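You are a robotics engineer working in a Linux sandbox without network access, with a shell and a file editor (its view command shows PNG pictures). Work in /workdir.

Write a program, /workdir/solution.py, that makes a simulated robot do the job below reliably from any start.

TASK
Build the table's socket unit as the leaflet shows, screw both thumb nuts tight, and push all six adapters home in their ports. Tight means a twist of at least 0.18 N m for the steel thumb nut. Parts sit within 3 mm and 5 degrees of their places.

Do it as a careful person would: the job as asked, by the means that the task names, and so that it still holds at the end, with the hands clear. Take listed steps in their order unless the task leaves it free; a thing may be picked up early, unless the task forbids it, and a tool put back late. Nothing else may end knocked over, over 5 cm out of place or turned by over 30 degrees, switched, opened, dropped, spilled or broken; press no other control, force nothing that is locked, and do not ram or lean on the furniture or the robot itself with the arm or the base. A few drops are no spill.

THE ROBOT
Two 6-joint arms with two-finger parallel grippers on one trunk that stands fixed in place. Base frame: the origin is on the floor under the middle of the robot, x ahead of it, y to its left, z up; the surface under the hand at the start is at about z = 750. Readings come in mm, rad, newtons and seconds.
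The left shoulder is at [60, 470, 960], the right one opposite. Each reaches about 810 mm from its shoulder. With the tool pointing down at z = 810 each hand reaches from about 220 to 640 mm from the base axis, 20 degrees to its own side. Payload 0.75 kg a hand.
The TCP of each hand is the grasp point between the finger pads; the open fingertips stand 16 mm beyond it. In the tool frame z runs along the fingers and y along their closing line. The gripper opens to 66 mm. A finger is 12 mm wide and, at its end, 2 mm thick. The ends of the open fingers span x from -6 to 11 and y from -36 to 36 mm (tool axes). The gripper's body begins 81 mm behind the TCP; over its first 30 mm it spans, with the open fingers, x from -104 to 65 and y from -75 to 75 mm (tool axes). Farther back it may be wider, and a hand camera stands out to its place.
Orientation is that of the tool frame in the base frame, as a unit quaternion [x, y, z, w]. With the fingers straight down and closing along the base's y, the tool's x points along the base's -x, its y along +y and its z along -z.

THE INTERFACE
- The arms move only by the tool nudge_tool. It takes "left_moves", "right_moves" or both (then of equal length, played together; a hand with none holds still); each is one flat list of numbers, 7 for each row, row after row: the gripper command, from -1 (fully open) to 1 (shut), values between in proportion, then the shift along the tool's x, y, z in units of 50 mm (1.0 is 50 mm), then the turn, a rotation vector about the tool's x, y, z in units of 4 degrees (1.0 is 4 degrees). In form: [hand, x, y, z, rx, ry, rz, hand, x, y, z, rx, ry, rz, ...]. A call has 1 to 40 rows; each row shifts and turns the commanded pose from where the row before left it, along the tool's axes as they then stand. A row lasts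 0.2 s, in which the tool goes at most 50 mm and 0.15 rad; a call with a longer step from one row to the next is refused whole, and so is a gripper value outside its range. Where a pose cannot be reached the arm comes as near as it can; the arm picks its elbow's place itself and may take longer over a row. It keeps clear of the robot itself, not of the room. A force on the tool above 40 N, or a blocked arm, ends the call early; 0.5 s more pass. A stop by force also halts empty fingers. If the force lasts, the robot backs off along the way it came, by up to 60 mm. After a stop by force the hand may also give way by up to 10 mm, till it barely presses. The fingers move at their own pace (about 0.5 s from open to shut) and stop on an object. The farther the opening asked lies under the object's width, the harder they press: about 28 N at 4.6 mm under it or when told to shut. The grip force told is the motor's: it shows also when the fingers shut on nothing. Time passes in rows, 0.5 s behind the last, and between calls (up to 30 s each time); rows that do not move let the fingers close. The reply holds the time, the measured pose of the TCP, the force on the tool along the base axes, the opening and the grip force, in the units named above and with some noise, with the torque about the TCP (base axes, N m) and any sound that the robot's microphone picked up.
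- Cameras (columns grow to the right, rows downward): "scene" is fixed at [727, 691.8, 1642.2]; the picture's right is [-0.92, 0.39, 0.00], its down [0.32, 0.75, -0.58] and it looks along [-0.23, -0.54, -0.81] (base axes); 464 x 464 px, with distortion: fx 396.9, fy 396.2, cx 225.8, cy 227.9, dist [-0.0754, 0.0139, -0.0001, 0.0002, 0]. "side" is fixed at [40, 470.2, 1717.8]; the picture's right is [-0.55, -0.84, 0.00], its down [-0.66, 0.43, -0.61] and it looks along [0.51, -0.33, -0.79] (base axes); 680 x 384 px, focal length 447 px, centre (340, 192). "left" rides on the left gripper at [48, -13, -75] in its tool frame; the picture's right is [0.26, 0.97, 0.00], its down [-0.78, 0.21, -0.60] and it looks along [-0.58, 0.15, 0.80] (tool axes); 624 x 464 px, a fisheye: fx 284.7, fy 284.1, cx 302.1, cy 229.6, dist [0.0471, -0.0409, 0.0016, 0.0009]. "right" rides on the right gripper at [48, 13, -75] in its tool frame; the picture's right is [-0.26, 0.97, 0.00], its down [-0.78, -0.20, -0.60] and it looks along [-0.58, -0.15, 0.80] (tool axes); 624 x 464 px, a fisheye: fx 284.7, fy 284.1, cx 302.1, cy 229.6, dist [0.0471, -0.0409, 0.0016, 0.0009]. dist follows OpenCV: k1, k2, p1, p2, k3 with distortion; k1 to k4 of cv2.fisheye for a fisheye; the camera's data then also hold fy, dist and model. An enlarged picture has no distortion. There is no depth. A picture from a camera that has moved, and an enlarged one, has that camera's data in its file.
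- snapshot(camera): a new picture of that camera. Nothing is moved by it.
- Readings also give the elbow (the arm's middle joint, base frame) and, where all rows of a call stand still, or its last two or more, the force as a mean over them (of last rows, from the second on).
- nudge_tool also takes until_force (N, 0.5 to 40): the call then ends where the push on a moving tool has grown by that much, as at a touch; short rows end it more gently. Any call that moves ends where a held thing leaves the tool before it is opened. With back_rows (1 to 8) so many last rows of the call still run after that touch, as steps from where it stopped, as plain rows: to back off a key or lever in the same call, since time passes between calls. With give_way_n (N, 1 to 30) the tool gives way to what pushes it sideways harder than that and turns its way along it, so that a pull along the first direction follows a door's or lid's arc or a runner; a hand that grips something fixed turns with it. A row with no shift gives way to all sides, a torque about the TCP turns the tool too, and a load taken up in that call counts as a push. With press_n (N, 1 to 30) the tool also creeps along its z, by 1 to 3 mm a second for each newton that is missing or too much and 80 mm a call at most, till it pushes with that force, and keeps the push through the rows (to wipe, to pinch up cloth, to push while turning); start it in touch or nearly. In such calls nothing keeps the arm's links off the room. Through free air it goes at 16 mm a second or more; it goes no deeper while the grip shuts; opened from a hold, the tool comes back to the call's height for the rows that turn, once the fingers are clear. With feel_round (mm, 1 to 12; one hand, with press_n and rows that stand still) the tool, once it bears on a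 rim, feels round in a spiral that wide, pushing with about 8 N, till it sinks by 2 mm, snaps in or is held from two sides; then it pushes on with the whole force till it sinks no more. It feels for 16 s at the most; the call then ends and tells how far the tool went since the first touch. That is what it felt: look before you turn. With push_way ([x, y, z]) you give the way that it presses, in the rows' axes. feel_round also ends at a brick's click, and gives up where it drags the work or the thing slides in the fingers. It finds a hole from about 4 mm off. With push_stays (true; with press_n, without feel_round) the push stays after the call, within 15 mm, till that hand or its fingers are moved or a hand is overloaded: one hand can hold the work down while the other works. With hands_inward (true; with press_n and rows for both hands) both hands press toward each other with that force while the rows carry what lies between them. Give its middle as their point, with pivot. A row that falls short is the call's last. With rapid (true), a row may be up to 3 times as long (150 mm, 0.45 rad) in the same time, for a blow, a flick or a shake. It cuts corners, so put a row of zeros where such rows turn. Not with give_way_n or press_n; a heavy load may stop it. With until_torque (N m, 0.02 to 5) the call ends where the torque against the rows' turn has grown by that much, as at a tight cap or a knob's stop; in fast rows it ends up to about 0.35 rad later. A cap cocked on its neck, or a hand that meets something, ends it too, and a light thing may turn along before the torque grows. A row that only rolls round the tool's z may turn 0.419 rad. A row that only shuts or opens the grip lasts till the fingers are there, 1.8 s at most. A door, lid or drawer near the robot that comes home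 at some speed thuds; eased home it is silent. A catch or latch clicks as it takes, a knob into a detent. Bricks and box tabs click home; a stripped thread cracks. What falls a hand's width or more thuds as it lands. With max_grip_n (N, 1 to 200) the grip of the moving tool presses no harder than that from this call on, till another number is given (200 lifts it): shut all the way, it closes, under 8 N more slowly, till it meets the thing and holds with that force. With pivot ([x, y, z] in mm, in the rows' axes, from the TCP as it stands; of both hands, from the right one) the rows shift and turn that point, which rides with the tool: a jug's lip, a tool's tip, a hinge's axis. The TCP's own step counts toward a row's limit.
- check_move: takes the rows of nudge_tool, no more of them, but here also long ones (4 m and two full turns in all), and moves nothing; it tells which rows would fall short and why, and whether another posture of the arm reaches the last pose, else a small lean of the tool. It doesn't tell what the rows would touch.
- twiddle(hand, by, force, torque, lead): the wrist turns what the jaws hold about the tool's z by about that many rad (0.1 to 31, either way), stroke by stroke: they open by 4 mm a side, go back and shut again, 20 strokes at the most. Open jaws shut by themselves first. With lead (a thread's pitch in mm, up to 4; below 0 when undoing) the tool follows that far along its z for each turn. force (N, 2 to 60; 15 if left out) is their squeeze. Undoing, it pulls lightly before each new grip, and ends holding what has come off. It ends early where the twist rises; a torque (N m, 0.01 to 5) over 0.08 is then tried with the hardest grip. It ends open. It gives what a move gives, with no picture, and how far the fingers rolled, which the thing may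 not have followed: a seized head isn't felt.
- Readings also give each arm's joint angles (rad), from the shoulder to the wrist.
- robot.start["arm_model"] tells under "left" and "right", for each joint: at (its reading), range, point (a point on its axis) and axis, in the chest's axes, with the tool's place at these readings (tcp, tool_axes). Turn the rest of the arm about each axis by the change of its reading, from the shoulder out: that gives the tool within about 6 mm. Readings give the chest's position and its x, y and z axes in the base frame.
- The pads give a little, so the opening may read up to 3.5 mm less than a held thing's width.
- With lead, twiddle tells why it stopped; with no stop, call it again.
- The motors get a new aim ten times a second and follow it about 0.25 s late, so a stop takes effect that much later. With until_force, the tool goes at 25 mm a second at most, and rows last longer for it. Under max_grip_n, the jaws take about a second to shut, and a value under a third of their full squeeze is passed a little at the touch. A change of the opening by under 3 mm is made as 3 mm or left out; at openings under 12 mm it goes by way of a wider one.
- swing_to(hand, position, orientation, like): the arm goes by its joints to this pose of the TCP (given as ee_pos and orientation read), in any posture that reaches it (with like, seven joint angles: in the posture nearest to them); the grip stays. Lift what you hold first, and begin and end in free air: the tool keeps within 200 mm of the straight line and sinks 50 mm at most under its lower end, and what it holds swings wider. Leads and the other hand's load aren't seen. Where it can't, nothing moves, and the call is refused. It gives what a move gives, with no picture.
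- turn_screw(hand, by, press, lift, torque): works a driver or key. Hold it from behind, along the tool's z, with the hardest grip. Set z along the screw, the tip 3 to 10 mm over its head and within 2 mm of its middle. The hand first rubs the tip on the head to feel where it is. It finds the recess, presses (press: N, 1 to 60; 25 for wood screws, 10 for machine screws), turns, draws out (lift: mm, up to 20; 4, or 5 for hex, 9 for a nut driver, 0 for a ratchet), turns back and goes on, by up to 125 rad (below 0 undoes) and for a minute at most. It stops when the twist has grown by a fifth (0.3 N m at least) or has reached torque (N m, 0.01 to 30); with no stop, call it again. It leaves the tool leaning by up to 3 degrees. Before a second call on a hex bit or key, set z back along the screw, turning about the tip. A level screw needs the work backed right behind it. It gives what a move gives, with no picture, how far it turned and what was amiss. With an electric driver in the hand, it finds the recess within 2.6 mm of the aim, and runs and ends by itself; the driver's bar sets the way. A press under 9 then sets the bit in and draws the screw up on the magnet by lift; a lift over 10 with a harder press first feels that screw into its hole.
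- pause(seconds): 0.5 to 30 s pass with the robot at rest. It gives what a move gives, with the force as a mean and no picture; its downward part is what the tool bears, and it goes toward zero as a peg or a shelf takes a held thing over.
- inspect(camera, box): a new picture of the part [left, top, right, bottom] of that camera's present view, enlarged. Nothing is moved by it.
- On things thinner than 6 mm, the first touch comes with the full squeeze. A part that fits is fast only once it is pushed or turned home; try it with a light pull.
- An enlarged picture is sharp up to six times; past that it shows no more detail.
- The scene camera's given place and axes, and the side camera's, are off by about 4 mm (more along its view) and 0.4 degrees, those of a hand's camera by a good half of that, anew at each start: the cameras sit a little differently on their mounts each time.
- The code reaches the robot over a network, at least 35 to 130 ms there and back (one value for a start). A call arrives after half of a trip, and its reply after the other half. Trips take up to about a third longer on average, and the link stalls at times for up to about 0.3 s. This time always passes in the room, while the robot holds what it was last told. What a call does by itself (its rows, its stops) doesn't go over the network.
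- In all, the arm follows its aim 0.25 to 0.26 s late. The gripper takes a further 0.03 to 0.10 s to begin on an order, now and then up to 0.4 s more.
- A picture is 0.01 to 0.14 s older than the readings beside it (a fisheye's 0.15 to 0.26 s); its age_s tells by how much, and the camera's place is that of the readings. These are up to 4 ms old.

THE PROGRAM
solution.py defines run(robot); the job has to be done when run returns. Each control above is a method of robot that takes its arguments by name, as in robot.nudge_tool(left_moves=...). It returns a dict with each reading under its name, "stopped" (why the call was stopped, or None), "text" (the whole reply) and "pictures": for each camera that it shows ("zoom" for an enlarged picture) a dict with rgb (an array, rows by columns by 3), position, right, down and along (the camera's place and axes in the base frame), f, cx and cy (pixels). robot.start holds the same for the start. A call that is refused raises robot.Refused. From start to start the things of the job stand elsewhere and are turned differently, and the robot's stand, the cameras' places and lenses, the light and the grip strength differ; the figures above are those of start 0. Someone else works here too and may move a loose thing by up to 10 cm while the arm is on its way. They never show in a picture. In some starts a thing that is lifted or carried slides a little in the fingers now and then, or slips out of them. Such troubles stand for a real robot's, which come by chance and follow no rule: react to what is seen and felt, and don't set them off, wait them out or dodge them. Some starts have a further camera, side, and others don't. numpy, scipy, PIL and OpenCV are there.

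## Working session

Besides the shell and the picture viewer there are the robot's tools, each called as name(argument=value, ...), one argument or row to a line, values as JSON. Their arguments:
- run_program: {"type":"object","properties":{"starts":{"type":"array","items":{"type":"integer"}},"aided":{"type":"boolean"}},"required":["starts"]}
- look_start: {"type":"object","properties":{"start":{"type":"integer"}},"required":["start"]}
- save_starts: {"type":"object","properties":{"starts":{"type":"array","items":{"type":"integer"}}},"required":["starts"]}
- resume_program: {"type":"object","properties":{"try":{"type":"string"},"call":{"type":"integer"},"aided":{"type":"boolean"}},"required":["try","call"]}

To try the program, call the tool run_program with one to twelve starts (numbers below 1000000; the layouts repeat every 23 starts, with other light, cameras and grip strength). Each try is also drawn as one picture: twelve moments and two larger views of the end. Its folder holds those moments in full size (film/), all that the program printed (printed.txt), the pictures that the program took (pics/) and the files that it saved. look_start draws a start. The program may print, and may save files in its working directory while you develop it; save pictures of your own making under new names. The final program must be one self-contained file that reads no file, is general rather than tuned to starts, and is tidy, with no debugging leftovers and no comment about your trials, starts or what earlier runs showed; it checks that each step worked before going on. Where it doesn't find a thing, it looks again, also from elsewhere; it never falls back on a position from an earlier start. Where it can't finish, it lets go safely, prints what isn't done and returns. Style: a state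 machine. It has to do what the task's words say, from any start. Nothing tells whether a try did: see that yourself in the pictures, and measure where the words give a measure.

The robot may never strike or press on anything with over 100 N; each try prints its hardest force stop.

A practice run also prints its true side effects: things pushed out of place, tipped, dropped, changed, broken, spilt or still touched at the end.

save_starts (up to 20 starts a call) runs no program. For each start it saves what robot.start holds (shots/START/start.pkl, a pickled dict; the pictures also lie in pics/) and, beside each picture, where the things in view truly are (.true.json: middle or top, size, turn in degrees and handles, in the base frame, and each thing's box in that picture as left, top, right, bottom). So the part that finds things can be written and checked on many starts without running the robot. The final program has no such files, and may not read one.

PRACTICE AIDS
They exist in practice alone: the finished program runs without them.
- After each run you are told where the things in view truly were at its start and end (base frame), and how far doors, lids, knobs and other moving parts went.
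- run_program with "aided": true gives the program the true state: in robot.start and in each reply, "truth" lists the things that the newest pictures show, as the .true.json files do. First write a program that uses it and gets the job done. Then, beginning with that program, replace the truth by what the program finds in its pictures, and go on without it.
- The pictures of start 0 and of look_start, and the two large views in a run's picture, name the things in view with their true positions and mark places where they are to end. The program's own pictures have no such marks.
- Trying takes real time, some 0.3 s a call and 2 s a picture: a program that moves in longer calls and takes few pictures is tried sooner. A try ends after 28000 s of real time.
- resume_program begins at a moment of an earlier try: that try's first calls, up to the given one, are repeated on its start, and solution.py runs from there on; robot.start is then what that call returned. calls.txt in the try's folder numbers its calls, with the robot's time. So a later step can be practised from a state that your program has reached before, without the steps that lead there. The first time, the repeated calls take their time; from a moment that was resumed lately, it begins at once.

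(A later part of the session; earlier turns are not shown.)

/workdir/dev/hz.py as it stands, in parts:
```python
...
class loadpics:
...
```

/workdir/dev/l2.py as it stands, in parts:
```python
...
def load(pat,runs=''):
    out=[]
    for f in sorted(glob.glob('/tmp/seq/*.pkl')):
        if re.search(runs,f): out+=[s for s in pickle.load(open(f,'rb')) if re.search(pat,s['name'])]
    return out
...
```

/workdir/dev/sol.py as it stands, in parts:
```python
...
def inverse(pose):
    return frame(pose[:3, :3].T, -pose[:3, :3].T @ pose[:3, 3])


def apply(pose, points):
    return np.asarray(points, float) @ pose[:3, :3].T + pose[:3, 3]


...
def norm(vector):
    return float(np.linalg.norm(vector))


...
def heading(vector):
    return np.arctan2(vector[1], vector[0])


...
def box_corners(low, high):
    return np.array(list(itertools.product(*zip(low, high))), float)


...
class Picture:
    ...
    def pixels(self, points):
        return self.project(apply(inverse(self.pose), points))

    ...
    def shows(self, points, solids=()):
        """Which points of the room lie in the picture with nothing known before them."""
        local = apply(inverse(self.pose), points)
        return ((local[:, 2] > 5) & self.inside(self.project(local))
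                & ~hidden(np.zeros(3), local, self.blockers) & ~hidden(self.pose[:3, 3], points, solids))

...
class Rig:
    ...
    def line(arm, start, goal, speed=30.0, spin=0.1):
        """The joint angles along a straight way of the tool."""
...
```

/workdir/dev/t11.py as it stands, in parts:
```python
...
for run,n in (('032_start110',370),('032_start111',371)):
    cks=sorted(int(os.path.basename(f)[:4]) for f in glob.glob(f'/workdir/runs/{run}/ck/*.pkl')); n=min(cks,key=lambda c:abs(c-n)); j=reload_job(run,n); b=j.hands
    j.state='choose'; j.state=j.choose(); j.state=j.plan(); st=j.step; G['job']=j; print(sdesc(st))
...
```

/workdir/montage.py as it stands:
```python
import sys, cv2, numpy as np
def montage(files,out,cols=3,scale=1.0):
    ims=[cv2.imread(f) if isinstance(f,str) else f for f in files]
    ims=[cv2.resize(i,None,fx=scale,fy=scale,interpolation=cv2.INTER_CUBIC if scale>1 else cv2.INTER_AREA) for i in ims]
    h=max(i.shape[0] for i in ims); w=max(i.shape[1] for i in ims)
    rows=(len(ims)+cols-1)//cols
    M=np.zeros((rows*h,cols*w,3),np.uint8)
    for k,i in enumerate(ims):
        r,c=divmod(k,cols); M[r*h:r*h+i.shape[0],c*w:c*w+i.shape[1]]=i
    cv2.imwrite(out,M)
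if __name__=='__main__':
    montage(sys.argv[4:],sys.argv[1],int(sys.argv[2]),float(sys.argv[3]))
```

```bash
cd /workdir && python3 - <<'E'
import json,glob
for n in range(23):
    seen=set()
    for f in glob.glob(f'shots/{n}/**/*.true.json',recursive=True):
        d=json.load(open(f))
        items=d if isinstance(d,list) else d.get('things',d)
        for t in items:
            if t.get('size')==[26.0,26.0,16.0] or 'nut' in t.get('name',''):
                seen.add((t['name'],tuple(t['centre']),t['tilt']))
    print(n,sorted(seen))
E
grep -h "identify steel" runs/04[01]_start*/log.txt runs/038_start*/log.txt | grep "nut" | sed 's/.*-> //' | sort | uniq -c | sort -k1 -n | awk '{print $(NF-1)}' | sort -n | uniq -c
```

```text
0 [('steel thumb nut', (420.0, -290.0, 766.0), 0), ('steel thumb nut', (456.0, -369.0, 758.0), 0)]
1 [('steel thumb nut', (420.0, -440.0, 766.0), 0), ('steel thumb nut', (583.0, -527.0, 758.0), 0)]
2 [('steel thumb nut', (407.0, -255.0, 766.0), 0), ('steel thumb nut', (454.0, -317.0, 763.0), 90)]
3 [('steel thumb nut', (420.0, -94.0, 758.0), 0), ('steel thumb nut', (423.0, -342.0, 766.0), 0)]
4 [('steel thumb nut', (428.0, -245.0, 758.0), 0), ('steel thumb nut', (470.0, -440.0, 766.0), 0)]
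5 [('steel thumb nut', (392.0, -253.0, 766.0), 0), ('steel thumb nut', (418.0, -340.0, 766.0), 0)]
6 [('steel thumb nut', (427.0, -360.0, 766.0), 0), ('steel thumb nut', (682.0, -321.0, 758.0), 0)]
7 [('steel thumb nut', (420.0, -340.0, 766.0), 0), ('steel thumb nut', (725.0, -273.0, 758.0), 0)]
8 [('steel thumb nut', (384.0, -33.0, 758.0), 0), ('steel thumb nut', (403.0, -336.0, 766.0), 0)]
9 [('steel thumb nut', (415.0, -449.0, 766.0), 0), ('steel thumb nut', (518.0, -301.0, 758.0), 0)]
10 [('steel thumb nut', (415.0, -342.0, 766.0), 0), ('steel thumb nut', (431.0, -31.0, 758.0), 0)]
11 [('steel thumb nut', (410.0, -336.0, 766.0), 0), ('steel thumb nut', (501.0, -413.0, 758.0), 0)]
12 [('steel thumb nut', (391.0, 16.0, 758.0), 0), ('steel thumb nut', (420.0, -240.0, 766.0), 0)]
13 [('steel thumb nut', (420.0, -340.0, 766.0), 0), ('steel thumb nut', (448.0, -289.0, 766.0), 0)]
14 [('steel thumb nut', (436.0, -52.0, 758.0), 0), ('steel thumb nut', (470.0, -240.0, 766.0), 0)]
15 [('steel thumb nut', (420.0, -390.0, 766.0), 0), ('steel thumb nut', (665.0, -379.0, 758.0), 0)]
16 [('steel thumb nut', (416.0, -129.0, 758.0), 0), ('steel thumb nut', (420.0, -340.0, 766.0), 0)]
17 [('steel thumb nut', (413.0, -66.0, 758.0), 0), ('steel thumb nut', (420.0, -340.0, 766.0), 0)]
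18 [('steel thumb nut', (391.0, -98.0, 758.0), 0), ('steel thumb nut', (420.0, -340.0, 766.0), 0)]
19 [('steel thumb nut', (420.0, -340.0, 766.0), 0), ('steel thumb nut', (700.0, -405.0, 758.0), 0)]
20 [('steel thumb nut', (422.0, -385.0, 766.0), 0), ('steel thumb nut', (423.0, -205.0, 758.0), 0)]
21 [('steel thumb nut', (384.0, -414.0, 758.0), 0), ('steel thumb nut', (420.0, -340.0, 766.0), 0)]
22 [('steel thumb nut', (373.0, -66.0, 758.0), 0), ('steel thumb nut', (420.0, -340.0, 766.0), 0)]
     40 0,
      1 ['left
      1 ['right
      2 y-109.0
      2 y-148.0
      3 y-166.0
      2 y-176.0
      2 y-42.0
      6 y-86.0
      6 y-90.0
      4 y-91.0
      2 y-92.0
      2 y-93.0
      2 y-95.0
      2 y105.0
      2 y115.0
      2 y147.0
      2 y149.0
      2 y2.0
      2 y5.0
      2 y55.0
      2 y92.0
      8 1,
      1 88,
      5 90,
      4 91,
      1 92,
      1 100,
      1 110,
      2 179,
```

```bash
cd /workdir/dev && for r in $(ls ../runs | grep -E "^0(3[0-9]|4[01])_"); do [ -f ../runs/$r/log.txt ] && python3 lg.py $r 0 5000 2>/dev/null | grep -B3 -E "identify steel.*nut' array\(.*\) (8[0-9]|9[0-9]|1[01][0-9]) " | grep -E "nut" | sed "s/^/$r /" | cut -c1-130; done | head -80
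```

```text
039_start204 954.6 [575] FIND left nut
039_start204 962 #223 left nut sup 0.78 n 62 moved [-1.3 -13.0 15.2] [12.9 -120.9 -120.8] T[438 -206 763] y-168 t90
039_start204 962 #223 left nut sup 0.56 n 72 moved [-7.0 -0.9 -0.8] [0.2 0.2 0.6] T[438 -206 763] y-168 t90
039_start204 962 identify steel [441.4 -200.5] -> ['left nut' array([437. -208. 765]) 90 'T[438 -206 763] y-168 t90']
039_start204 965.5 near left nut
039_start204 965.5 #224 left nut sup 0.83 n 70 moved [1.5 -11.1 12.6] [11.7 -122 -121.2] T[438 -206 763] y-168 t90
039_start204 965.5 #224 left nut sup 0.56 n 73 moved [1 1.3 0.9] [0.3 0.2 1.2] T[438 -206 763] y-168 t90
039_start204 965.5 identify steel [438.0 -199.9] -> ['left nut' array([438. -207. 763]) 90 'T[438 -206 763] y-168 t90']
039_start207 84.8 #33 left nut sup 0.76 n 45 moved [16.6 -1.6 12.2] [89.6 -9.4 -9.4] T[707 337 771] y57 t0
039_start207 84.8 identify steel [681.0 260.6] -> ['left nut' array([691. 253. 762]) 90 'T[707 337 771] y57 t0']
039_start209 76 #21 right nut sup 0.86 n 86 moved [2.3 -3.0 6.5] [-0.3 -0.2 0] T[407 -255 766] y-88 t0
039_start209 76 identify steel [396.5 -249.2] -> ['right nut' array([402. -255. 765]) 0 'T[407 -255 766] y-88 t0']
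039_start209 76 #22 left nut sup 0.81 n 82 moved [1.7 3.1 15.0] [90.4 4.7 4.7] T[454 -317 763] y6 t90
039_start209 76 identify steel [445.3 -311.8] -> ['left nut' array([450. -318. 765]) 90 'T[454 -317 763] y6 t90']
039_start209 145.2 #50 left nut sup 0.89 n 56 moved [-1.3 12.5 13.6] [90 5.5 5.5] T[454 -317 763] y6 t90
039_start209 145.2 identify steel [451.3 -325.5] -> ['left nut' array([450. -317. 764]) 90 'T[454 -317 763] y6 t90']
039_start209 1647.6 #440 left nut sup 0.56 n 75 moved [-21.1 -20.4 0.7] [-0.1 0.1 0.7] T[591 -252 788] y-88 t0
039_start209 1647.6 identify steel [773.3 -358.4] -> ['left nut' array([746. -373. 757]) 88 'T[591 -252 788] y-88 t0']
039_start209 1777.8 #480 left nut sup 0.76 n 56 moved [7.9 -14.3 9.2] [65.9 -75.2 -74.5] T[514 211 780] y90 t0
039_start209 1777.8 #480 left nut sup 0.65 n 46 moved [-10.8 -11.5 -1.1] [0 -0.1 -0.9] T[514 211 780] y90 t0
039_start209 1777.8 identify steel [705.6 307.3] -> ['left nut' array([705. 294. 759]) 98 'T[514 211 780] y90 t0']
039_start209 1939.6 #534 left nut sup 0.81 n 41 moved [4.7 -15.8 8.2] [77.7 53.6 53.7] T[514 211 780] y90 t0
039_start209 1939.6 #534 left nut sup 0.57 n 50 moved [15.8 -19.7 -4.0] [0.1 0 -1.3] T[514 211 780] y90 t0
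039_start209 1939.6 identify steel [693.6 310.7] -> ['left nut' array([705. 293. 758]) 90 'T[514 211 780] y90 t0']
040_start213 1004.7 #228 right nut sup 0.61 n 41 moved [-15.6 -4.6 6.3] [36 38.2 90.3] T[600 -206 763] y-176 t90
040_start213 1004.7 #228 right nut sup 0.49 n 68 moved [-7.4 6.1 16.3] [91 7.4 15.9] T[600 -206 763] y-176 t90
040_start213 1004.7 identify steel [601.0 -204.8] -> ['right nut' array([593. -208. 765]) 90 'T[600 -206 763] y-176 t90']
040_start213 1008.8 #229 right nut sup 0.44 n 74 moved [-8.1 2.0 -1.9] [-0.3 0 -0.3] T[600 -206 763] y-176 t90
040_start213 1008.8 #229 right nut sup 0.59 n 50 moved [-14.1 -0.0 4.3] [33.2 34.3 91.5] T[600 -206 763] y-176 t90
040_start213 1008.8 #229 right nut sup 0.53 n 69 moved [0.2 -2.4 10.0] [83.9 -94.4 -62.2] T[600 -206 763] y-176 t90
040_start213 1008.8 identify steel [601.5 -207.5] -> ['right nut' array([594. -208. 764]) 90 'T[600 -206 763] y-176 t90']
040_start213 1411.3 #336 left nut sup 0.57 n 69 moved [-21.3 16.4 1.1] [0 -0.2 -0.2] T[611 -352 788] y-86 t0
040_start213 1411.3 #336 left nut sup 0.72 n 50 moved [-23.1 12.7 3.0] [17.2 12.9 96] T[611 -352 788] y-86 t0
040_start213 1411.3 identify steel [757.8 -236.9] -> ['left nut' array([732. -225. 754]) 87 'T[611 -352 788] y-86 t0']
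040_start213 1650 #414 left nut sup 0.56 n 73 moved [-20.1 -17.2 -1.3] [-0.1 -0.2 1.4] T[611 -352 788] y-86 t0
040_start213 1650 #414 left nut sup 0.64 n 67 moved [-14.9 -20.2 13.0] [73.8 -54.2 -53.4] T[611 -352 788] y-86 t0
040_start213 1650 identify steel [778.1 -457.5] -> ['left nut' array([746. -460. 770]) 97 'T[611 -352 788] y-86 t0']
040_start213 1723.2 #437 left nut sup 0.60 n 67 moved [-22.0 15.5 2.4] [0 -0.2 0] T[611 -352 788] y-86 t0
040_start213 1723.2 #437 left nut sup 0.70 n 43 moved [-11.7 10.4 15.1] [86.6 -95.4 -56.8] T[611 -352 788] y-86 t0
040_start213 1723.2 identify steel [766.2 -250.7] -> ['left nut' array([732. -236. 761]) 82 'T[611 -352 788] y-86 t0']
041_start130 82.6 #21 right nut sup 0.49 n 73 moved [0.2 9.1 -3.0] [-0.1 -0.1 0.2]
041_start130 82.6 #22 right nut sup 0.76 n 64 moved [-9.0 -13.2 15.7] [4.6 127 123.4]
041_start130 82.6 identify steel [691.1 159.8] -> ['right nut' array([680. 155. 765]) 92 '']
041_start130 125.8 near right nut
041_start130 125.8 #38 right nut sup 0.75 n 42 moved [10.0 -17.2 11.5] [10.9 121.8 122.1]
041_start130 125.8 identify steel [689.4 152.4] -> ['right nut' array([696. 145. 762]) 90 '']
041_start130 689 #143 right nut sup 0.66 n 54 moved [17.8 -14.2 -2.0] [0.1 0.5 -0.6]
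041_start130 689 #143 right nut sup 0.78 n 56 moved [8.8 -20.8 13.7] [21.9 110 120.3]
041_start130 689 identify steel [689.1 158.3] -> ['right nut' array([696. 151. 763]) 90 '']
041_start130 700.6 #148 right nut sup 0.54 n 47 moved [15.9 -20.1 0.3] [0.1 0 0.2]
041_start130 700.6 #148 right nut sup 0.86 n 33 moved [24.9 -24.4 10.7] [59 -78.2 -75.8]
041_start130 700.6 identify steel [678.9 161.5] -> ['right nut' array([692. 145. 765]) 110 '']
041_start130 703.8 #149 right nut sup 0.80 n 38 moved [4.1 -5 12.6] [55.1 -75.6 -83.9]
041_start130 703.8 #149 right nut sup 0.82 n 44 moved [-14.2 -1.4 13.8] [43.7 34.3 80.7]
041_start130 703.8 identify steel [696.5 139.5] -> ['right nut' array([681. 153. 788]) 100 '']
041_start130 767.4 #169 right nut sup 0.63 n 51 moved [-11.3 -4.9 8.5] [8.9 76 151.3]
041_start130 767.4 #169 right nut sup 0.65 n 66 moved [-13.6 -4.6 9.8] [12.7 71.8 150.2]
041_start130 767.4 identify steel [410.5 -366.8] -> ['right nut' array([404. -367. 767]) 88 '']
041_start130 771.3 #170 right nut sup 0.54 n 53 moved [2.8 4.5 -3.9] [0 0.1 0.7]
041_start130 771.3 #170 right nut sup 0.68 n 52 moved [0.3 5.7 18.1] [90.6 -10.2 -11]
041_start130 771.3 #170 right nut sup 0.72 n 52 moved [2.9 7.4 11.6] [89.2 -7.4 -13.5]
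041_start130 771.3 identify steel [411.1 -361.3] -> ['right nut' array([403. -367. 770]) 91 '']
041_start135 1076.8 #177 left nut sup 0.78 n 59 moved [-0.2 9.7 10.9] [88.3 21.5 21.4]
041_start135 1076.8 #177 left nut sup 0.48 n 76 moved [5.5 -0.6 -2.0] [-0.1 -0.1 0.3]
041_start135 1076.8 #177 left nut sup 0.60 n 71 moved [16.3 3.9 16.6] [73.8 -62.2 -66.3]
041_start135 1076.8 identify steel [311.4 -234.2] -> ['left nut' array([318. -228. 762]) 90 '']
041_start135 1080.5 #178 left nut sup 0.55 n 74 moved [1.3 -4.6 -4.1] [0.1 0.4 -1.3]
041_start135 1080.5 #178 left nut sup 0.59 n 49 moved [-0.2 1.9 6.4] [46.7 11.2 23]
041_start135 1080.5 identify steel [315.7 -233.2] -> ['left nut' array([319. -227. 762]) 90 '']
041_start135 1168.8 #187 left nut sup 0.48 n 74 moved [-2.8 5.0 -0.0] [-0.1 -0.4 0]
041_start135 1168.8 #187 left nut sup 0.64 n 67 moved [0.9 -8.8 6.3] [14.4 -73.2 -156.3]
041_start135 1168.8 identify steel [314.4 7.8] -> ['left nut' array([318. 3. 763]) 91 '']
041_start135 1178.2 #188 left nut sup 0.56 n 75 moved [-2.3 0.4 4.0] [0.1 0.1 0.6]
041_start135 1178.2 #188 left nut sup 0.61 n 74 moved [2.9 -4.6 19.4] [39.4 -133.1 -79.7]
041_start135 1178.2 identify steel [314.9 -2.8] -> ['left nut' array([317. 4. 767]) 91 '']
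041_start140 100.7 #36 right nut sup 0.80 n 90 moved [3.4 -1.6 5.7] [-0.1 -0.1 0.1]
041_start140 100.7 identify steel [396.5 -251.6] -> ['right nut' array([404. -256. 764]) 0 '']
041_start140 100.7 #37 left nut sup 0.85 n 82 moved [5.2 2 14.0] [90.1 4.1 4.1]
041_start140 100.7 identify steel [443.1 -311.4] -> ['left nut' array([452. -319. 764]) 90 '']
041_start140 164.1 #61 right nut sup 0.87 n 78 moved [-1.5 1.6 6.4] [0.1 0.2 0]
```

```bash
cd /workdir/dev && cat sq.py | head -40; python3 sq.py 3 0.6 041_start130:22,38,143 039_start207:33 041_start140:37 039_start209:50
```

```text
"sq.py cols scale RUN:idx,idx ... montage across runs"
from hz import *
from dv import overlay
from montage import montage
ims=[]
for a in sys.argv[3:]:
    run,idx=a.split(':'); L=loadpics(run)
    for i in map(int,idx.split(',')):
        im=overlay(L[i],getattr(L[i],'fits',[])); cv2.putText(im,f'{run[-7:]} {i} {L[i].tag}',(5,24),0,0.8,(0,255,255),2); ims.append(im)
montage(ims,'/workdir/v/m.png',int(sys.argv[1]),float(sys.argv[2]))
```

View /workdir/v/m.png

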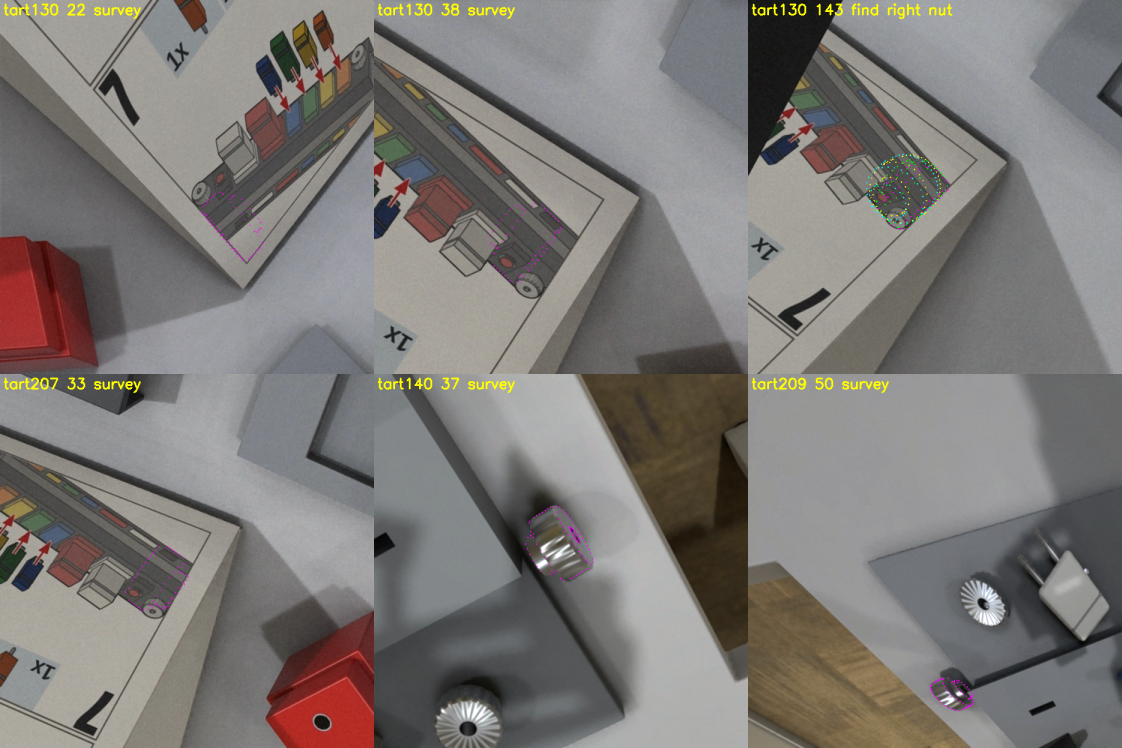

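```bash
cd /workdir && python3 - <<'E'
import json,glob,numpy as np
for n in range(23):
    seen={}
    for f in glob.glob(f'shots/{n}/**/*.true.json',recursive=True):
        d=json.load(open(f))
        items=d if isinstance(d,list) else d.get('things',d)
        for t in items: seen[t['name']]=t
    if n==0: print(list(seen))
    L=[t for k,t in seen.items() if 'leaf' in k or 'stand' in k or 'instr' in k]
    H=[t for k,t in seen.items() if 'housing' in k]
    print(n,[(t['centre'],t['size'],t['yaw']) for t in H+L])
E
```

```text
['switch module', 'mains module', 'data module', 'video module', 'network module', 'audio module', 'socket hood', 'charger', 'memory stick', 'video receiver', 'network adapter', 'audio receiver', 'steel thumb nut']
0 []
1 []
2 []
3 []
4 []
5 []
6 []
7 []
8 []
9 []
10 []
11 []
12 []
13 []
14 []
15 []
16 []
17 []
18 []
19 []
20 []
21 []
22 []
```

```bash
cd /workdir/dev && cat tr.py | head -150; cat ../src/10_geometry.py | head -130
```

```text
"tracing harness round the real program"
from world import *
import functools,copy
def deg(T): return np.degrees(rotvec(T))
def txt(r): return ' | '.join(l for l in r['text'].split('\n') if l and not any(l.startswith(k) for k in('left_','right_','chest','time_s','stops so far','left joints','right joints')))[:150]
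def now(): return '%6.1f'%G.get('t',0)
def relseat(b,arm):
    if arm.load is None: return ''
    W=arm.tool@b.hold(arm); S=G.get('seat')
    if S is None or norm(S[:2,3]-W[:2,3])>25: return 'at '+str(W[:3,3].round())
    return 'rel '+fp(inverse(S)@W)
def tru(b,part,pose=None):
    spy=G['spy']; pose=part.pose if pose is None else pose
    if not getattr(spy,'things',None) or pose is None: return ''
    lo,hi=part.corners.min(0),part.corners.max(0); c=apply(pose,(lo+hi)/2)
    t=min(spy.things,key=lambda t:norm(np.subtract(t['centre'],c))); return f"TRUE {t['name']} {t['centre']} y{t['yaw']} t{t['tilt']}"
def wrap_(cls,name,after):
    f=getattr(cls,name); f=getattr(f,'__wrapped__',f)
    @functools.wraps(f)
    def g(s,*a,**k):
        r=f(s,*a,**k); after(s,r,*a,**k); return r
    setattr(cls,name,g)
def addfit(picture,shape,pose):
    if getattr(picture,'kept',None) is not None and pose is not None: G['pics'][picture.kept].fits.append((shape,pose))
def trunut(): return ''
def install():
    def on_call(s,r,control,**k):
        G['t']=r.get('time_s') or G.get('t',0); x=txt(r) if control not in('snapshot','inspect') else ''
        if x and G.get('verbose',1): print(now(),'      !',control,x)
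    wrap_(Rig,'call',on_call)
    def on_pic(s,P,arm,*a,**k):
        j=G.get('job'); keep(P,f"{j.state} {j.part.name if j.part else ''}" if j else ''); P.kept=len(G['pics'])-1; Q=G['pics'][-1]; Q.fits=[]; Q.arm.load=Q.arm.grasp=None
        Q.rgb=cv2.imencode('.jpg',Q.rgb,[1,95])[1]
    wrap_(Rig,'picture',on_pic)
    B=lambda:G['job'].hands
    def on_part(s,f,P,part,poses,*a,**k):
        addfit(P,part.name,f.pose); print(now(),f'    #{P.kept} {part.name} sup {f.support:.2f} n {f.count} moved',f.pose[:3,3]-poses[0][:3,3],deg(f.pose@inverse(poses[0])).round(1),tru(s,part,f.pose))
    wrap_(Bench,'fit_part',on_part)
    def on_askew(s,f,P,part,old):
        if f is not old: addfit(P,part.name,f.pose); print(now(),f'    #{P.kept} askew sup {f.support:.2f} n {f.count} at',apply(f.pose,part.middle).round(),'tilt %.0f'%np.degrees(np.arccos(f.pose[2,2].clip(-1,1))),tru(s,part,f.pose))
    wrap_(Bench,'fit_askew',on_askew)
    f0=getattr(Bench.fit_load,'__wrapped__',Bench.fit_load)
    def fit_load(s,P,*a,**k):
        arm=P.arm; old=s.hold(arm); f=f0(s,P,*a,**k); d=shift(z=-PAD)@arm.mount@inverse(P.pose)@f.pose@inverse(old)@shift(z=PAD); addfit(P,arm.load.name,f.pose)
        print(now(),f'    #{P.kept} load sup {f.support:.2f} n {f.count} change',fp(d),'w %.1f'%arm.opening,tru(s,arm.load,f.pose)); return f
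    fit_load.__wrapped__=f0; Bench.fit_load=fit_load
    def on_h(s,H,P,*a,**k):
        addfit(P,'housing',H); print(now(),f'    #{P.kept} housing',None if H is None else fp(inverse(s.housing)@H))
    wrap_(Bench,'fit_housing',on_h)
    def on_ident(s,r,arm,spot,parts): print(now(),'  identify',parts[0].tone,spot[:2],'->',[r.name,r.centre.round(),round(np.degrees(np.arccos(r.pose[2,2].clip(-1,1)))),tru(s,r)] if r else [])
    wrap_(Lookout,'identify',on_ident)
    wrap_(Lookout,'go_near',lambda s,r,part:print(now(),'  near',part.name))
    wrap_(Lookout,'search_view',lambda s,r,arm,most:print(now(),'  view',arm.name,(arm.tool@arm.mount)[:3,3].round(),'missing',[p.name for p in s.missing()]))
    def on_seat(s,S,arm,*a,**k): G['seat']=S; print(now(),'    seat',relseat(s,arm))
    wrap_(Hands,'sight_seat',on_seat)
    def on_glide(s,r,arm,goal,speed=30,*a,**k):
        if speed<=6: print(now(),'    crept',(arm.tool[:3,3]-goal[:3,3]).round(1),deg(arm.tool@inverse(goal)).round(1),relseat(B(),arm))
    wrap_(Rig,'glide',on_glide)
    wrap_(Rig,'press',lambda s,r,arm,goal,n,*a,**k:print(now(),f'    press {n}',relseat(B(),arm),'F',arm.force.round()))
    wrap_(Rig,'feel',lambda s,r,arm,*a,**k:print(now(),'    feel',relseat(B(),arm),'F',arm.force.round()))
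    def on_open(s,r,arm,o):
        if o==0: print(now(),f'    shut {arm.opening} {arm.squeeze}')
    wrap_(Rig,'set_opening',on_open)
    def on_wind(s,r,arm,start,path,*a,**k):
        d=arm.tool@inverse(arm.pose_at(path[-1])); print(now(),'    stroke',len(path),'err',(arm.tool[:3,3]-arm.pose_at(path[-1])[:3,3]).round(1),'lag %.1f'%deg(d)[2],'tw %.0f'%(100*twist_felt(arm)),'w',arm.opening,'F',arm.force.round(),trunut())
    wrap_(Rig,'wind',on_wind)
    wrap_(Fitter,'stroke_for',lambda s,r,nut:print(now(),'  strokes',r[0].name,len(r[1]),'tilt %.0f'%np.degrees(np.arccos(-r[1][0,2,2])),'z %.1f'%r[1][0,2,3]))
    wrap_(Fitter,'pull_tight',lambda s,r,arm,tools,fr:print(now(),'  PULL %.0f friction %.0f %s'%(100*r[0],100*fr,'WALK'*r[1])))
    wrap_(Hands,'height_in_seat',lambda s,r,P,part,seat,most:(addfit(P,part.name,None if r is None else moved(seat,r*Z)),print(now(),f'    #{P.kept} height',None if r is None else round(r,1),tru(s,part,seat))))
    wrap_(Hands,'is_in_place',lambda s,r,arm,part:r or print(now(),'  NOT IN PLACE',part.name))
def sdesc(st):
    T=st.goal@st.grasp.pose; S=st.source@st.grasp.pose; sl=lambda T:f"{np.degrees(np.arccos(-T[2,2].clip(-1,1))):.0f}{'H' if T[2,0]>0 else 'L'}"
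    p=st.part; tw=np.degrees(norm(rotvec(inverse(p.pose)@st.source))) if G['job'].state=='take' else 0
    return f"{'' if p is G['job'].part else 'ASIDE '+p.name+' '}{st.arm.name} w{st.grasp.width:.0f} {sl(S)}{f'~{tw:.0f}' if tw>1 else ''}>{sl(T)} to {st.goal[:2,3].round()}"
def drive(job,spy,stop=lambda job:False):
    os.makedirs('ck',exist_ok=True); G['job']=job; G['spy']=job.hands.rig.robot=spy; install()
    while job.state!='end' and not stop(job):
        if job.state in('choose','put_away','insert','tighten','find','review','press_home'):
            os.makedirs('ck',exist_ok=True); pickle.dump(job,open(f'ck/{spy.n:04d}.pkl','wb'))
        if job.state not in('plan','choose'): print(now(),f'[{spy.n}] {job.state.upper()}',job.part.name if job.part else '',sdesc(job.step) if job.state in('take','insert','lay_down') else '')
        try: job.state=getattr(job,job.state)()
        except (Trouble,Blocked,np.linalg.LinAlgError) as t: print(now(),'  TROUBLE',t); job.state=job.note(t)
    pickle.dump(job,open(f'ck/{spy.n:04d}.pkl','wb')); print(now(),f'[{spy.n}] stop',job.state)
def report(b,i):
    T=truth_list(i); E=[]
    for p in b.parts:
        if p.pose is None: print('R MISSING',p.name); continue
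        lo,hi=p.corners.min(0),p.corners.max(0); c=apply(p.pose,(lo+hi)/2); t=min(T,key=lambda t:norm(c-t['centre']))
        E.append((p,t,c-t['centre'],np.degrees(np.arccos(p.pose[2,2].clip(-1,1)))))
    m=np.median([e[2] for e in E],0); print('R shift',m.round(1),'odd:',*[f"{p.name}={t['name']} {(e-m).round()} t{tl:.0f}/{t['tilt']};" for p,t,e,tl in E if norm(e-m)>6 or abs(tl-t['tilt'])>4 or (p.kind=='module')!=('module' in t['name'])])
    print('trays',[None if t.pose is None else fp(t.pose) for t in b.trays],'housing',fp(b.housing))
def reload_job(run,n):
    job=pickle.load(open(f'/workdir/runs/{run}/ck/{n:04d}.pkl','rb')); b=job.hands; b.housing_shape=housing_shape()
    for p,q in zip(b.parts,all_parts()):
        for k,v in q.__dict__.items():
            if k not in p.__dict__ or k in('shape','grasps','boxes','corners','middle','balls','radius','pieces','seats','port_shape'): p.__dict__[k]=v
    job.__dict__.setdefault('tries',0); b.__dict__.setdefault('housing_seen',True); b.__dict__.setdefault('free_twists',{})
    for a in b.arms:
        a.__dict__.setdefault('load_seen',True)
        if 'first_in_view' not in a.__dict__: a.first_in_view=a.load_in_view
    return job
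# ---------------------------------------------------------------- geometry

X, Y, Z = np.eye(3)
rad = np.radians


def rot(vector):
    return cv2.Rodrigues(np.asarray(vector, float))[0]


def rotvec(matrix):
    return Rotation.from_matrix(matrix[:3, :3]).as_rotvec()


def frame(rotation=None, origin=(0, 0, 0)):
    pose = np.eye(4)
    if rotation is not None:
        pose[:3, :3] = rotation
    pose[:3, 3] = origin
    return pose


def shift(x=0.0, y=0.0, z=0.0):
    return frame(None, (x, y, z))


def turn(axis, angle):
    return frame(rot(np.asarray(axis) * angle))


def inverse(pose):
    return frame(pose[:3, :3].T, -pose[:3, :3].T @ pose[:3, 3])


def apply(pose, points):
    return np.asarray(points, float) @ pose[:3, :3].T + pose[:3, 3]


def moved(pose, step):
    """The pose carried along a step given in the outer axes."""
    return shift(*step) @ pose


def unit(vector):
    return vector / (np.linalg.norm(vector, axis=-1, keepdims=True) + 1e-12)


def norm(vector):
    return float(np.linalg.norm(vector))


def wrap(angle):
    return (angle + np.pi) % (2 * np.pi) - np.pi


def heading(vector):
    return np.arctan2(vector[1], vector[0])


def toward(point, eye, z):
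    """Where the way from a point to an eye has the height z."""
    return point + (eye - point) * (z - point[2]) / (eye[2] - point[2])


def angle_between(a, b):
    return float(np.arccos(np.clip(unit(a) @ unit(b), -1, 1)))


def small_move(twist):
    """The pose change for six numbers: a rotation vector, then a shift."""
    return frame(rot(twist[:3]), twist[3:])


def twist_of(pose):
    return np.r_[rotvec(pose), pose[:3, 3]]


def adjoint(pose):
    """Carries twists from the pose's own axes into the outer ones."""
    rotation, (x, y, z) = pose[:3, :3], pose[:3, 3]
    out = np.zeros((6, 6))
    out[:3, :3] = out[3:, 3:] = rotation
    out[3:, :3] = np.array([[0, -z, y], [z, 0, -x], [-y, x, 0]]) @ rotation
    return out


def spread(pose, degrees, mm):
    """Covariance, in the outer axes, of an error about and along a pose's own axes."""
    columns = adjoint(pose) * np.r_[rad(degrees) * np.ones(3), mm * np.ones(3)]
    return columns @ columns.T


def carried(pose, covariance):
    columns = adjoint(pose)
    return columns @ covariance @ columns.T


def between(a, b, part):
    """The pose that lies this part of the way from a to b."""
    step = inverse(a) @ b
    return a @ frame(rot(rotvec(step) * part), step[:3, 3] * part)


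def box_corners(low, high):
    return np.array(list(itertools.product(*zip(low, high))), float)


def hull_planes(points, margin=0.0):
    """Rows (normal, offset) of the convex hull; inside, normal . x + offset < 0."""
    planes = np.unique(np.round(ConvexHull(points).equations, 5), axis=0)
    planes[:, 3] -= margin
    return planes


def box_planes(low, high):
    return np.r_[np.c_[-np.eye(3), low], np.c_[np.eye(3), -np.asarray(high, float)]]


def planes_in(pose, planes):
    return planes @ inverse(pose)


def box_solids(boxes, margin=0.0):
    """The planes round boxes that are given as (pose, low corner, high corner)."""
    return [planes_in(pose, box_planes(np.subtract(low, margin), np.add(high, margin))) for pose, low, high in boxes]
```

```bash
cd /workdir && cat src/30_vision.py | head -120; cat dev/hz.py | head -80
```

```text
# ---------------------------------------------------------------- pictures and edge fitting

class Picture:
    """One picture with its lens. Colours are scaled so that the table top is about (1, 1, 1)."""

    def __init__(self, data, table_colour=None):
        self.f, self.fy = data["f"], data.get("fy", data["f"])
        self.centre = np.array([data["cx"], data["cy"]], float)
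        self.lens, self.dist = data.get("model"), data.get("dist")
        axes = np.c_[data["right"], data["down"], data["along"]]
        self.told_pose = frame(Rotation.from_matrix(axes).as_matrix(), data["position"])
        self.pose = self.told_pose
        self.doubt = spread(self.pose, 0.4, 5.0)
        self.blockers = []
        rgb = np.asarray(data["rgb"], np.float32)
        self.table_colour = self._grey(rgb) if table_colour is None else table_colour
        self.rgb = cv2.GaussianBlur(rgb, (0, 0), 0.6) / self.table_colour
        self.size = np.array(rgb.shape[1::-1])

    @staticmethod
    def _grey(rgb):
        pixels = rgb[::4, ::4].reshape(-1, 3)
        top = pixels.max(1)
        pixels = pixels[(top - pixels.min(1) < 0.22 * top) & (top > 0.55 * np.percentile(top, 97))]
        return np.median(pixels, axis=0).astype(np.float32) if len(pixels) > 50 else np.float32([140] * 3)

    def project(self, points):
        """Pixels of points given in the camera's axes."""
        xy, z = points[..., :2], points[..., 2:]
        if self.lens == "fisheye":
            radius = np.linalg.norm(xy, axis=-1, keepdims=True) + 1e-9
            angle = np.arctan2(radius, z)
            flat = xy / radius * angle * np.polyval([*self.dist[::-1], 1], angle ** 2)
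        else:
            flat = xy / np.maximum(z, 1e-3)
            if self.lens:
                flat = flat * np.polyval([*self.dist[1::-1], 1], np.minimum((flat ** 2).sum(-1, keepdims=True), 1))
        return self.centre + flat * (self.f, self.fy)

    def pixels(self, points):
        return self.project(apply(inverse(self.pose), points))

    def rays(self, pixels):
        """Directions of pixels, in the room's axes."""
        flat = (np.asarray(pixels, float) - self.centre) / (self.f, self.fy)
        bent = np.linalg.norm(flat, axis=-1, keepdims=True) + 1e-9
        true = bent
        if self.lens:
            terms = [*(self.dist[::-1] if self.lens == "fisheye" else self.dist[1::-1]), 1]
            for _ in range(8):
                true = bent / np.polyval(terms, true ** 2)
        angle = true if self.lens == "fisheye" else np.arctan(true)
        return np.concatenate([flat / bent * np.sin(angle), np.cos(angle)], -1) @ self.pose[:3, :3].T

    def on_level(self, pixels, z):
        """Where pixels meet the level z."""
        rays, eye = self.rays(pixels), self.pose[:3, 3]
        return eye + rays * (z - eye[2]) / np.minimum(rays[..., 2:], -0.02)

    def inside(self, pixels, margin=3):
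        ok = ((pixels > margin) & (pixels < self.size - 1 - margin)).all(-1)
        if self.lens == "fisheye":
            ok &= np.linalg.norm(pixels - self.centre, axis=-1) < 1.07 * self.f
        return ok

    def shows(self, points, solids=()):
        """Which points of the room lie in the picture with nothing known before them."""
        local = apply(inverse(self.pose), points)
        return ((local[:, 2] > 5) & self.inside(self.project(local))
                & ~hidden(np.zeros(3), local, self.blockers) & ~hidden(self.pose[:3, 3], points, solids))

    def colours(self, pixels):
        grid = np.asarray(pixels, np.float32)
        flat = grid.reshape(-1, grid.shape[-2], 2)
        return cv2.remap(self.rgb, flat, None, cv2.INTER_LINEAR,
                         borderMode=cv2.BORDER_REPLICATE).reshape(*grid.shape[:-1], 3)


def hue_and_depth(rgb):
    """Hue in degrees, and how deep the colour is (0 for grey)."""
    shape = rgb.shape[:-1]
    hsv = cv2.cvtColor(np.ascontiguousarray(rgb, np.float32).reshape(1, -1, 3), cv2.COLOR_RGB2HSV)[0]
    return hsv[:, 0].reshape(shape), (hsv[:, 1] * hsv[:, 2] / (hsv[:, 2] + 0.08)).reshape(shape)


def likeness(hue, depth, colour):
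    """From 0 to 1: how well a hue and depth fit one of the parts' colours."""
    width = 14 if colour in ("red", "orange", "yellow") else 32
    off = np.abs((hue - HUES[colour] + 180) % 360 - 180)
    return np.clip((width - off) / (0.35 * width), 0, 1) * np.clip((depth - 0.14) / 0.14, 0, 1)


def edge_candidates(picture, pixels, normals, tints, creases, window, scale, count=4):
    """Steps in colour along each normal: their offsets in pixels, and their strengths from 0 to 1.

    scale is in pixels a millimetre. A part's colour is also looked for behind the gleam on its edge."""
    step, deep = 0.5 if window < 6 else 1.0, np.clip(0.8 * scale, 2, 9)
    rim = round(deep / step)
    reach = step * np.arange(-np.ceil((window + 1) / step) - rim, np.ceil((window + 1) / step) + rim + 1)
    line = pixels[:, None] + reach[None, :, None] * normals[:, None]
    side = normals[:, None, ::-1] * (1.3, -1.3)
    profile = (picture.colours(line - side) + picture.colours(line) + picture.colours(line + side)) / 3

    def beside(values, offset):
        """The values that lie so many pixels outward from each candidate."""
        first = rim + round(offset / step)
        return values[:, first:first + len(reach) - 2 * rim]

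    change = np.linalg.norm(beside(profile, 1) - beside(profile, -1), axis=2)
    contrast = change / (0.035 + 0.06 * beside(profile, 0).mean(2))
    strength = contrast ** 2 / (1 + contrast ** 2)
    hue, depth = hue_and_depth(profile)
    for index in np.unique(tints):
        rows, tint = tints == index, TINTS[index]
        if tint in HUES:
            like = likeness(hue[rows], depth[rows], tint)
            inner = np.maximum(beside(like, -2), 0.7 * beside(like, -deep))
            outer = np.maximum(beside(like, 2), beside(like, deep))
            strength[rows] *= 0.02 + inner * np.where(creases[rows, None], 0.7 * outer, 1 - 0.65 * outer)
        elif tint != "any":
"""dev harness: logs calls, keeps truth, checkpoints"""
import sys,pickle,time,os,glob; sys.path.insert(0,'/workdir'); sys.path.insert(0,'/workdir/dev')
from sol import *
import sol
np.set_printoptions(suppress=True,linewidth=170,precision=2)
def fp(T): return f"{T[:3,3].round(1)} r{np.degrees(rotvec(T)).round(2)}"
class Spy:
    def __init__(s,robot,n=0):
        s._r=robot; s.start=robot.start; s.Refused=robot.Refused; s.n=n; s.log=[]; s.truth={}; s.last=robot.start; s._note(robot.start)
    def _note(s,r):
        t=r.get('truth')
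        if t:
            s.raw=t
            th=t['things'] if isinstance(t,dict) and 'things' in t else t
            if isinstance(th,dict): th=[x for v in th.values() for x in (v['things'] if isinstance(v,dict) else v)]
            s.things=th
    def __getattr__(s,name):
        if name.startswith('_') or name in('raw','things'): raise AttributeError(name)
        def f(**kw):
            s.n+=1; r=getattr(s._r,name)(**kw); s.last=r; s._note(r)
            s.log.append((s.n,name,kw,{k:v for k,v in r.items() if k!='pictures'})); return r
        return f
    def __getstate__(s): return {'n':s.n}
    def __setstate__(s,d): s.__dict__.update(d)
def checkpoint(spy,obj,tag=''):
    os.makedirs('ck',exist_ok=True); pickle.dump(obj,open(f'ck/{spy.n:04d}.pkl','wb')); print(f'[ck {spy.n} t={spy.last.get("time_s")} {tag}]')
def restore(robot,run,n):
    obj=pickle.load(open(f'/workdir/runs/{run}/ck/{n:04d}.pkl','rb')); return obj,Spy(robot,n)
def travel(rig,arm,goal,obst,balls=None,rest=1):
    q=arm.joints_for(goal) if goal.shape==(4,4) else goal
    if not arm.aim_known: rig.sync(arm)
    st=route(arm,arm.joints,q,obst,hand_balls(arm.opening) if balls is None else balls)
    rig.follow(arm,[x for a,b in zip(st,st[1:]) for x in rig.sweep(arm,a,b)],rest)
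def view(arm,target,dist,yaw,tilt,up=0.12):
    R=hand_pointing(rad(yaw),rad(tilt))@arm.mount; way=unit(R[:3,2]-up*R[:3,1])
    return frame(R[:3,:3],np.asarray(target)-dist*way)@inverse(arm.mount)
def zoombox(cx,cy,half): return [cx-half,cy-half,cx+half,cy+half]
import traceback,contextlib
HS=housing_shape()
def logged(fn):
    def run(robot):
        with open('log.txt','w',buffering=1) as f, contextlib.redirect_stdout(f):
            t=time.time(); G.clear()
            try: fn(robot)
            except Exception: traceback.print_exc(file=f); G['crash']=1
            finally:
                if 'spy' in G: pickle.dump(G['spy'].log,open('log.pkl','wb'))
                if 'pics' in G: pickle.dump(G['pics'],open('pics.pkl','wb'))
                print('real %.0f s'%(time.time()-t))
        if 'crash' in G: print('CRASH')
    return run
G={}
def keep(P,tag=''):
    "store a picture compactly"
    import copy; Q=copy.copy(P); Q.rgb=np.clip(P.rgb*P.table_colour,0,255).round().astype(np.uint8); Q.tag=tag; Q.__dict__.pop('hues',None); Q.arm=copy.copy(getattr(P,'arm',None)); Q.arm.camera=None; G.setdefault('pics',[]).append(Q)
class loadpics:
    def __init__(s,run):
        s.L=pickle.load(open(glob.glob(f'/workdir/runs/{run}*/pics.pkl')[0],'rb')); s.SH={p.name:p.shape for p in all_parts()}; s.SH['housing']=housing_shape()
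    def __len__(s): return len(s.L)
    def __getitem__(s,i):
        import copy; Q=copy.copy(s.L[i])
        if Q.rgb.ndim<3: Q.rgb=cv2.imdecode(Q.rgb,1)
        Q.fits=[(s.SH.get(a,a) if isinstance(a,str) else a,b) for a,b in getattr(Q,'fits',[])]
        Q.raw=Q.rgb; Q.rgb=Q.rgb.astype(np.float32)/Q.table_colour
        return Q
def sight(rig,arm,box,tag=''):
    P=rig.picture(arm,box); C=rig.calibration
    f=fit_shape(P,HS,C.housing,P.housing_doubt)
    pre=inverse(C.housing)@f.pose
    if f.support>0.7 and f.count>60: C.add(P,f)

    return P
BLIND=Obstacles([(np.eye(4),(340,-600,750),(900,600,830)),(np.eye(4),(660,-330,750),(900,330,1100))])
PARK=np.array([0.2,-0.3,1.75,0,1.5,0.3])
def calibrate(rig,n=5):
    C=rig.calibration; ob=BLIND
    for a in rig.arms: rig.sync(a)
    travel(rig,rig.right,PARK,ob)
    for a in rig.arms:
        s=a.side
```

```bash
cd /workdir/dev && cat > lf.py <<'E'
"overlay the leaflet boxes on survey pictures"
from tr import *
from montage import montage
ims=[]
for run in sys.argv[1:]:
    cks=sorted(glob.glob(f'/workdir/runs/{run}/ck/*.pkl')); job=pickle.load(open(cks[0],'rb')); b=job.hands; L=loadpics(run)
    H=b.fixtures[1][0]; print(run,fp(H))
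    best=[]
    for i in range(min(70,len(L))):
        P=L[i]
        if P.lens!='fisheye': continue
        c=apply(H,[(195,150,0),(-195,150,0)]); 
        for k in range(2):
            if P.shows(c[k][None],[])[0]: best.append((k,norm(P.pose[:3,3]-c[k]),i))
    for k in range(2):
        cand=sorted(x for x in best if x[0]==k)
        if not cand: continue
        P=L[cand[0][2]]; im=P.raw.copy()
        for pose,lo,hi in b.fixtures:
            C=apply(pose,box_corners(lo,hi))
            for a in range(8):
                for d in (1,2,4):
                    if a&d: continue
                    pts=np.linspace(C[a],C[a|d],40); loc=apply(inverse(P.pose),pts); px=P.pixels(pts)[loc[:,2]>5]
                    for p in px: cv2.circle(im,tuple(int(v) for v in p),1,(255,0,255),-1)
        cv2.putText(im,run[-3:],(5,24),0,0.8,(0,255,255),2); ims.append(im)
montage(ims,'/workdir/v/m.png',4,0.55)
E
python3 lf.py 041_start130 039_start207 041_start131 041_start132 041_start133 041_start134
```

```text
041_start130 [509.7 -49.8 750. ] r[ -0.    -0.   -90.06]
039_start207 [507.   53.3 750. ] r[ -0.    0.  -89.9]
041_start131 [520.1   1.4 750.1] r[  0.     0.   -89.71]
041_start132 [511.2   6.8 750. ] r[ -0.01  -0.01 -89.57]
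041_start133 [514.  -1. 750.] r[ -0.     0.   -90.35]
041_start134 [514.4   3.2 750. ] r[  0.    -0.   -89.51]
```

View /workdir/v/m.png

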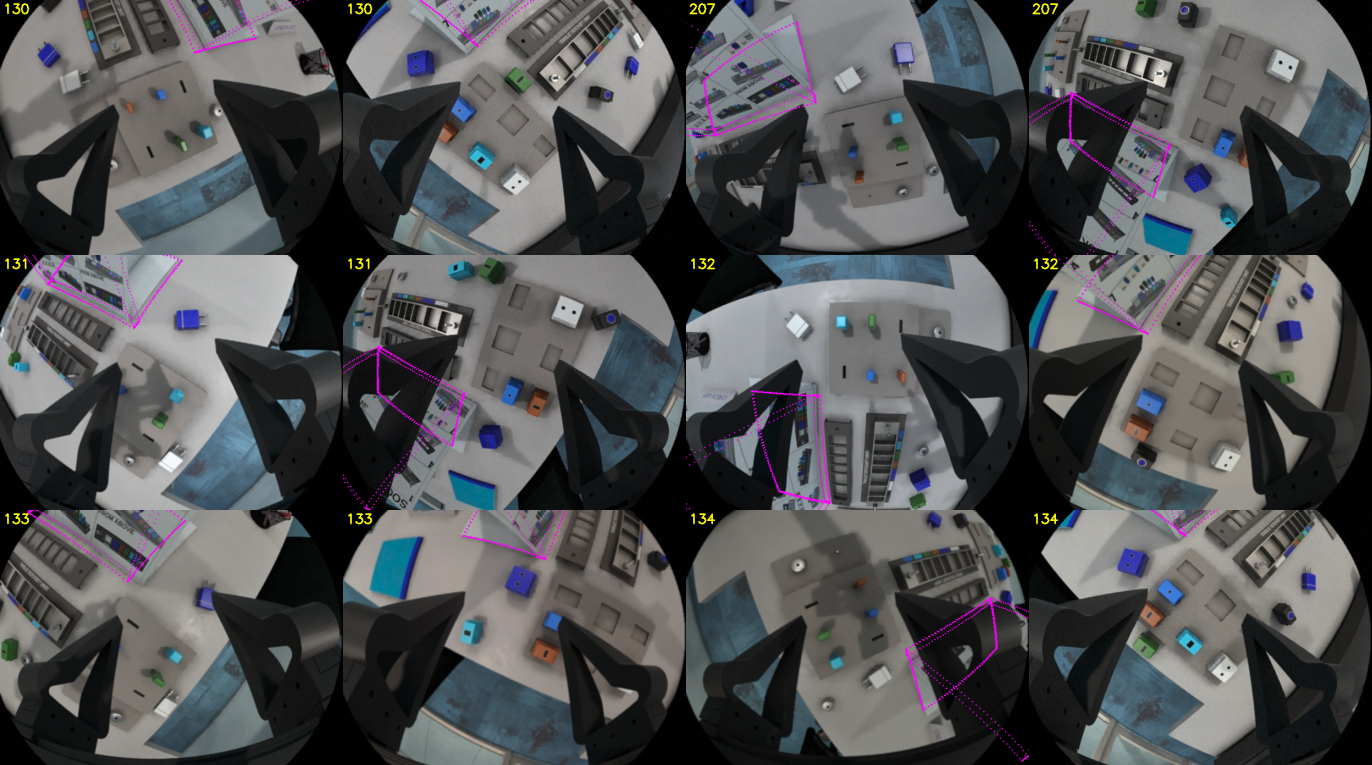

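```bash
cd /workdir/dev && cat > lf2.py <<'E'
"top-down strips along the leaflet's foot from the scene picture"
from tr import *
from montage import montage
import json
ims=[]
runs={int(r.split('start')[1])%23:r for r in sorted(os.listdir('/workdir/runs')) if r[:3] in('038','041') and os.path.exists(f'/workdir/runs/{r}/pics.pkl')}
for n in sorted(runs):
    run=runs[n]
    cks=sorted(glob.glob(f'/workdir/runs/{run}/ck/*.pkl')); job=pickle.load(open(cks[0],'rb')); b=job.hands; L=loadpics(run); H=b.fixtures[1][0]
    row=[]
    for sx in (-1,1):
        c=apply(H,(sx*195,150,0)); best=None
        for i in range(min(70,len(L))):
            P=L.L[i]
            if P.lens!='fisheye': continue
            pts=apply(H,[(sx*195+dx,150+dy,0) for dx in(-50,0,60) for dy in(-20,20)])
            if P.shows(pts,[]).all():
                e=apply(inverse(H),P.pose[:3,3]); d=norm(P.pose[:3,3]-c)+2*max(e[1]-120,0)
                if best is None or d<best[0]: best=(d,i)
        xs,ys=np.meshgrid(np.arange(-80,81)+sx*195,np.arange(230,109,-1)); W=apply(H,np.stack([xs,ys,0*xs],-1))
        if best is None: im=np.zeros((121,161,3),np.uint8)
        else:
            P=L[best[1]]; im=cv2.remap(P.raw,P.pixels(W).astype(np.float32),None,cv2.INTER_LINEAR)[...,::-1].copy()
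        cv2.line(im,(80,0),(80,120),(255,0,255),1); cv2.line(im,(0,80),(160,80),(255,0,255),1); row.append(im)
    im=np.hstack(row+[np.zeros((121,6,3),np.uint8)]); cv2.putText(im,f'{n} y{H[1,3]:.0f} a{np.degrees(heading(H[:3,0]))+90:.0f}',(3,14),0,0.5,(0,255,255),1); ims.append(im)
montage(ims,'/workdir/v/m.png',4,1.0)
E
python3 lf2.py
```

```text
(no output)
```

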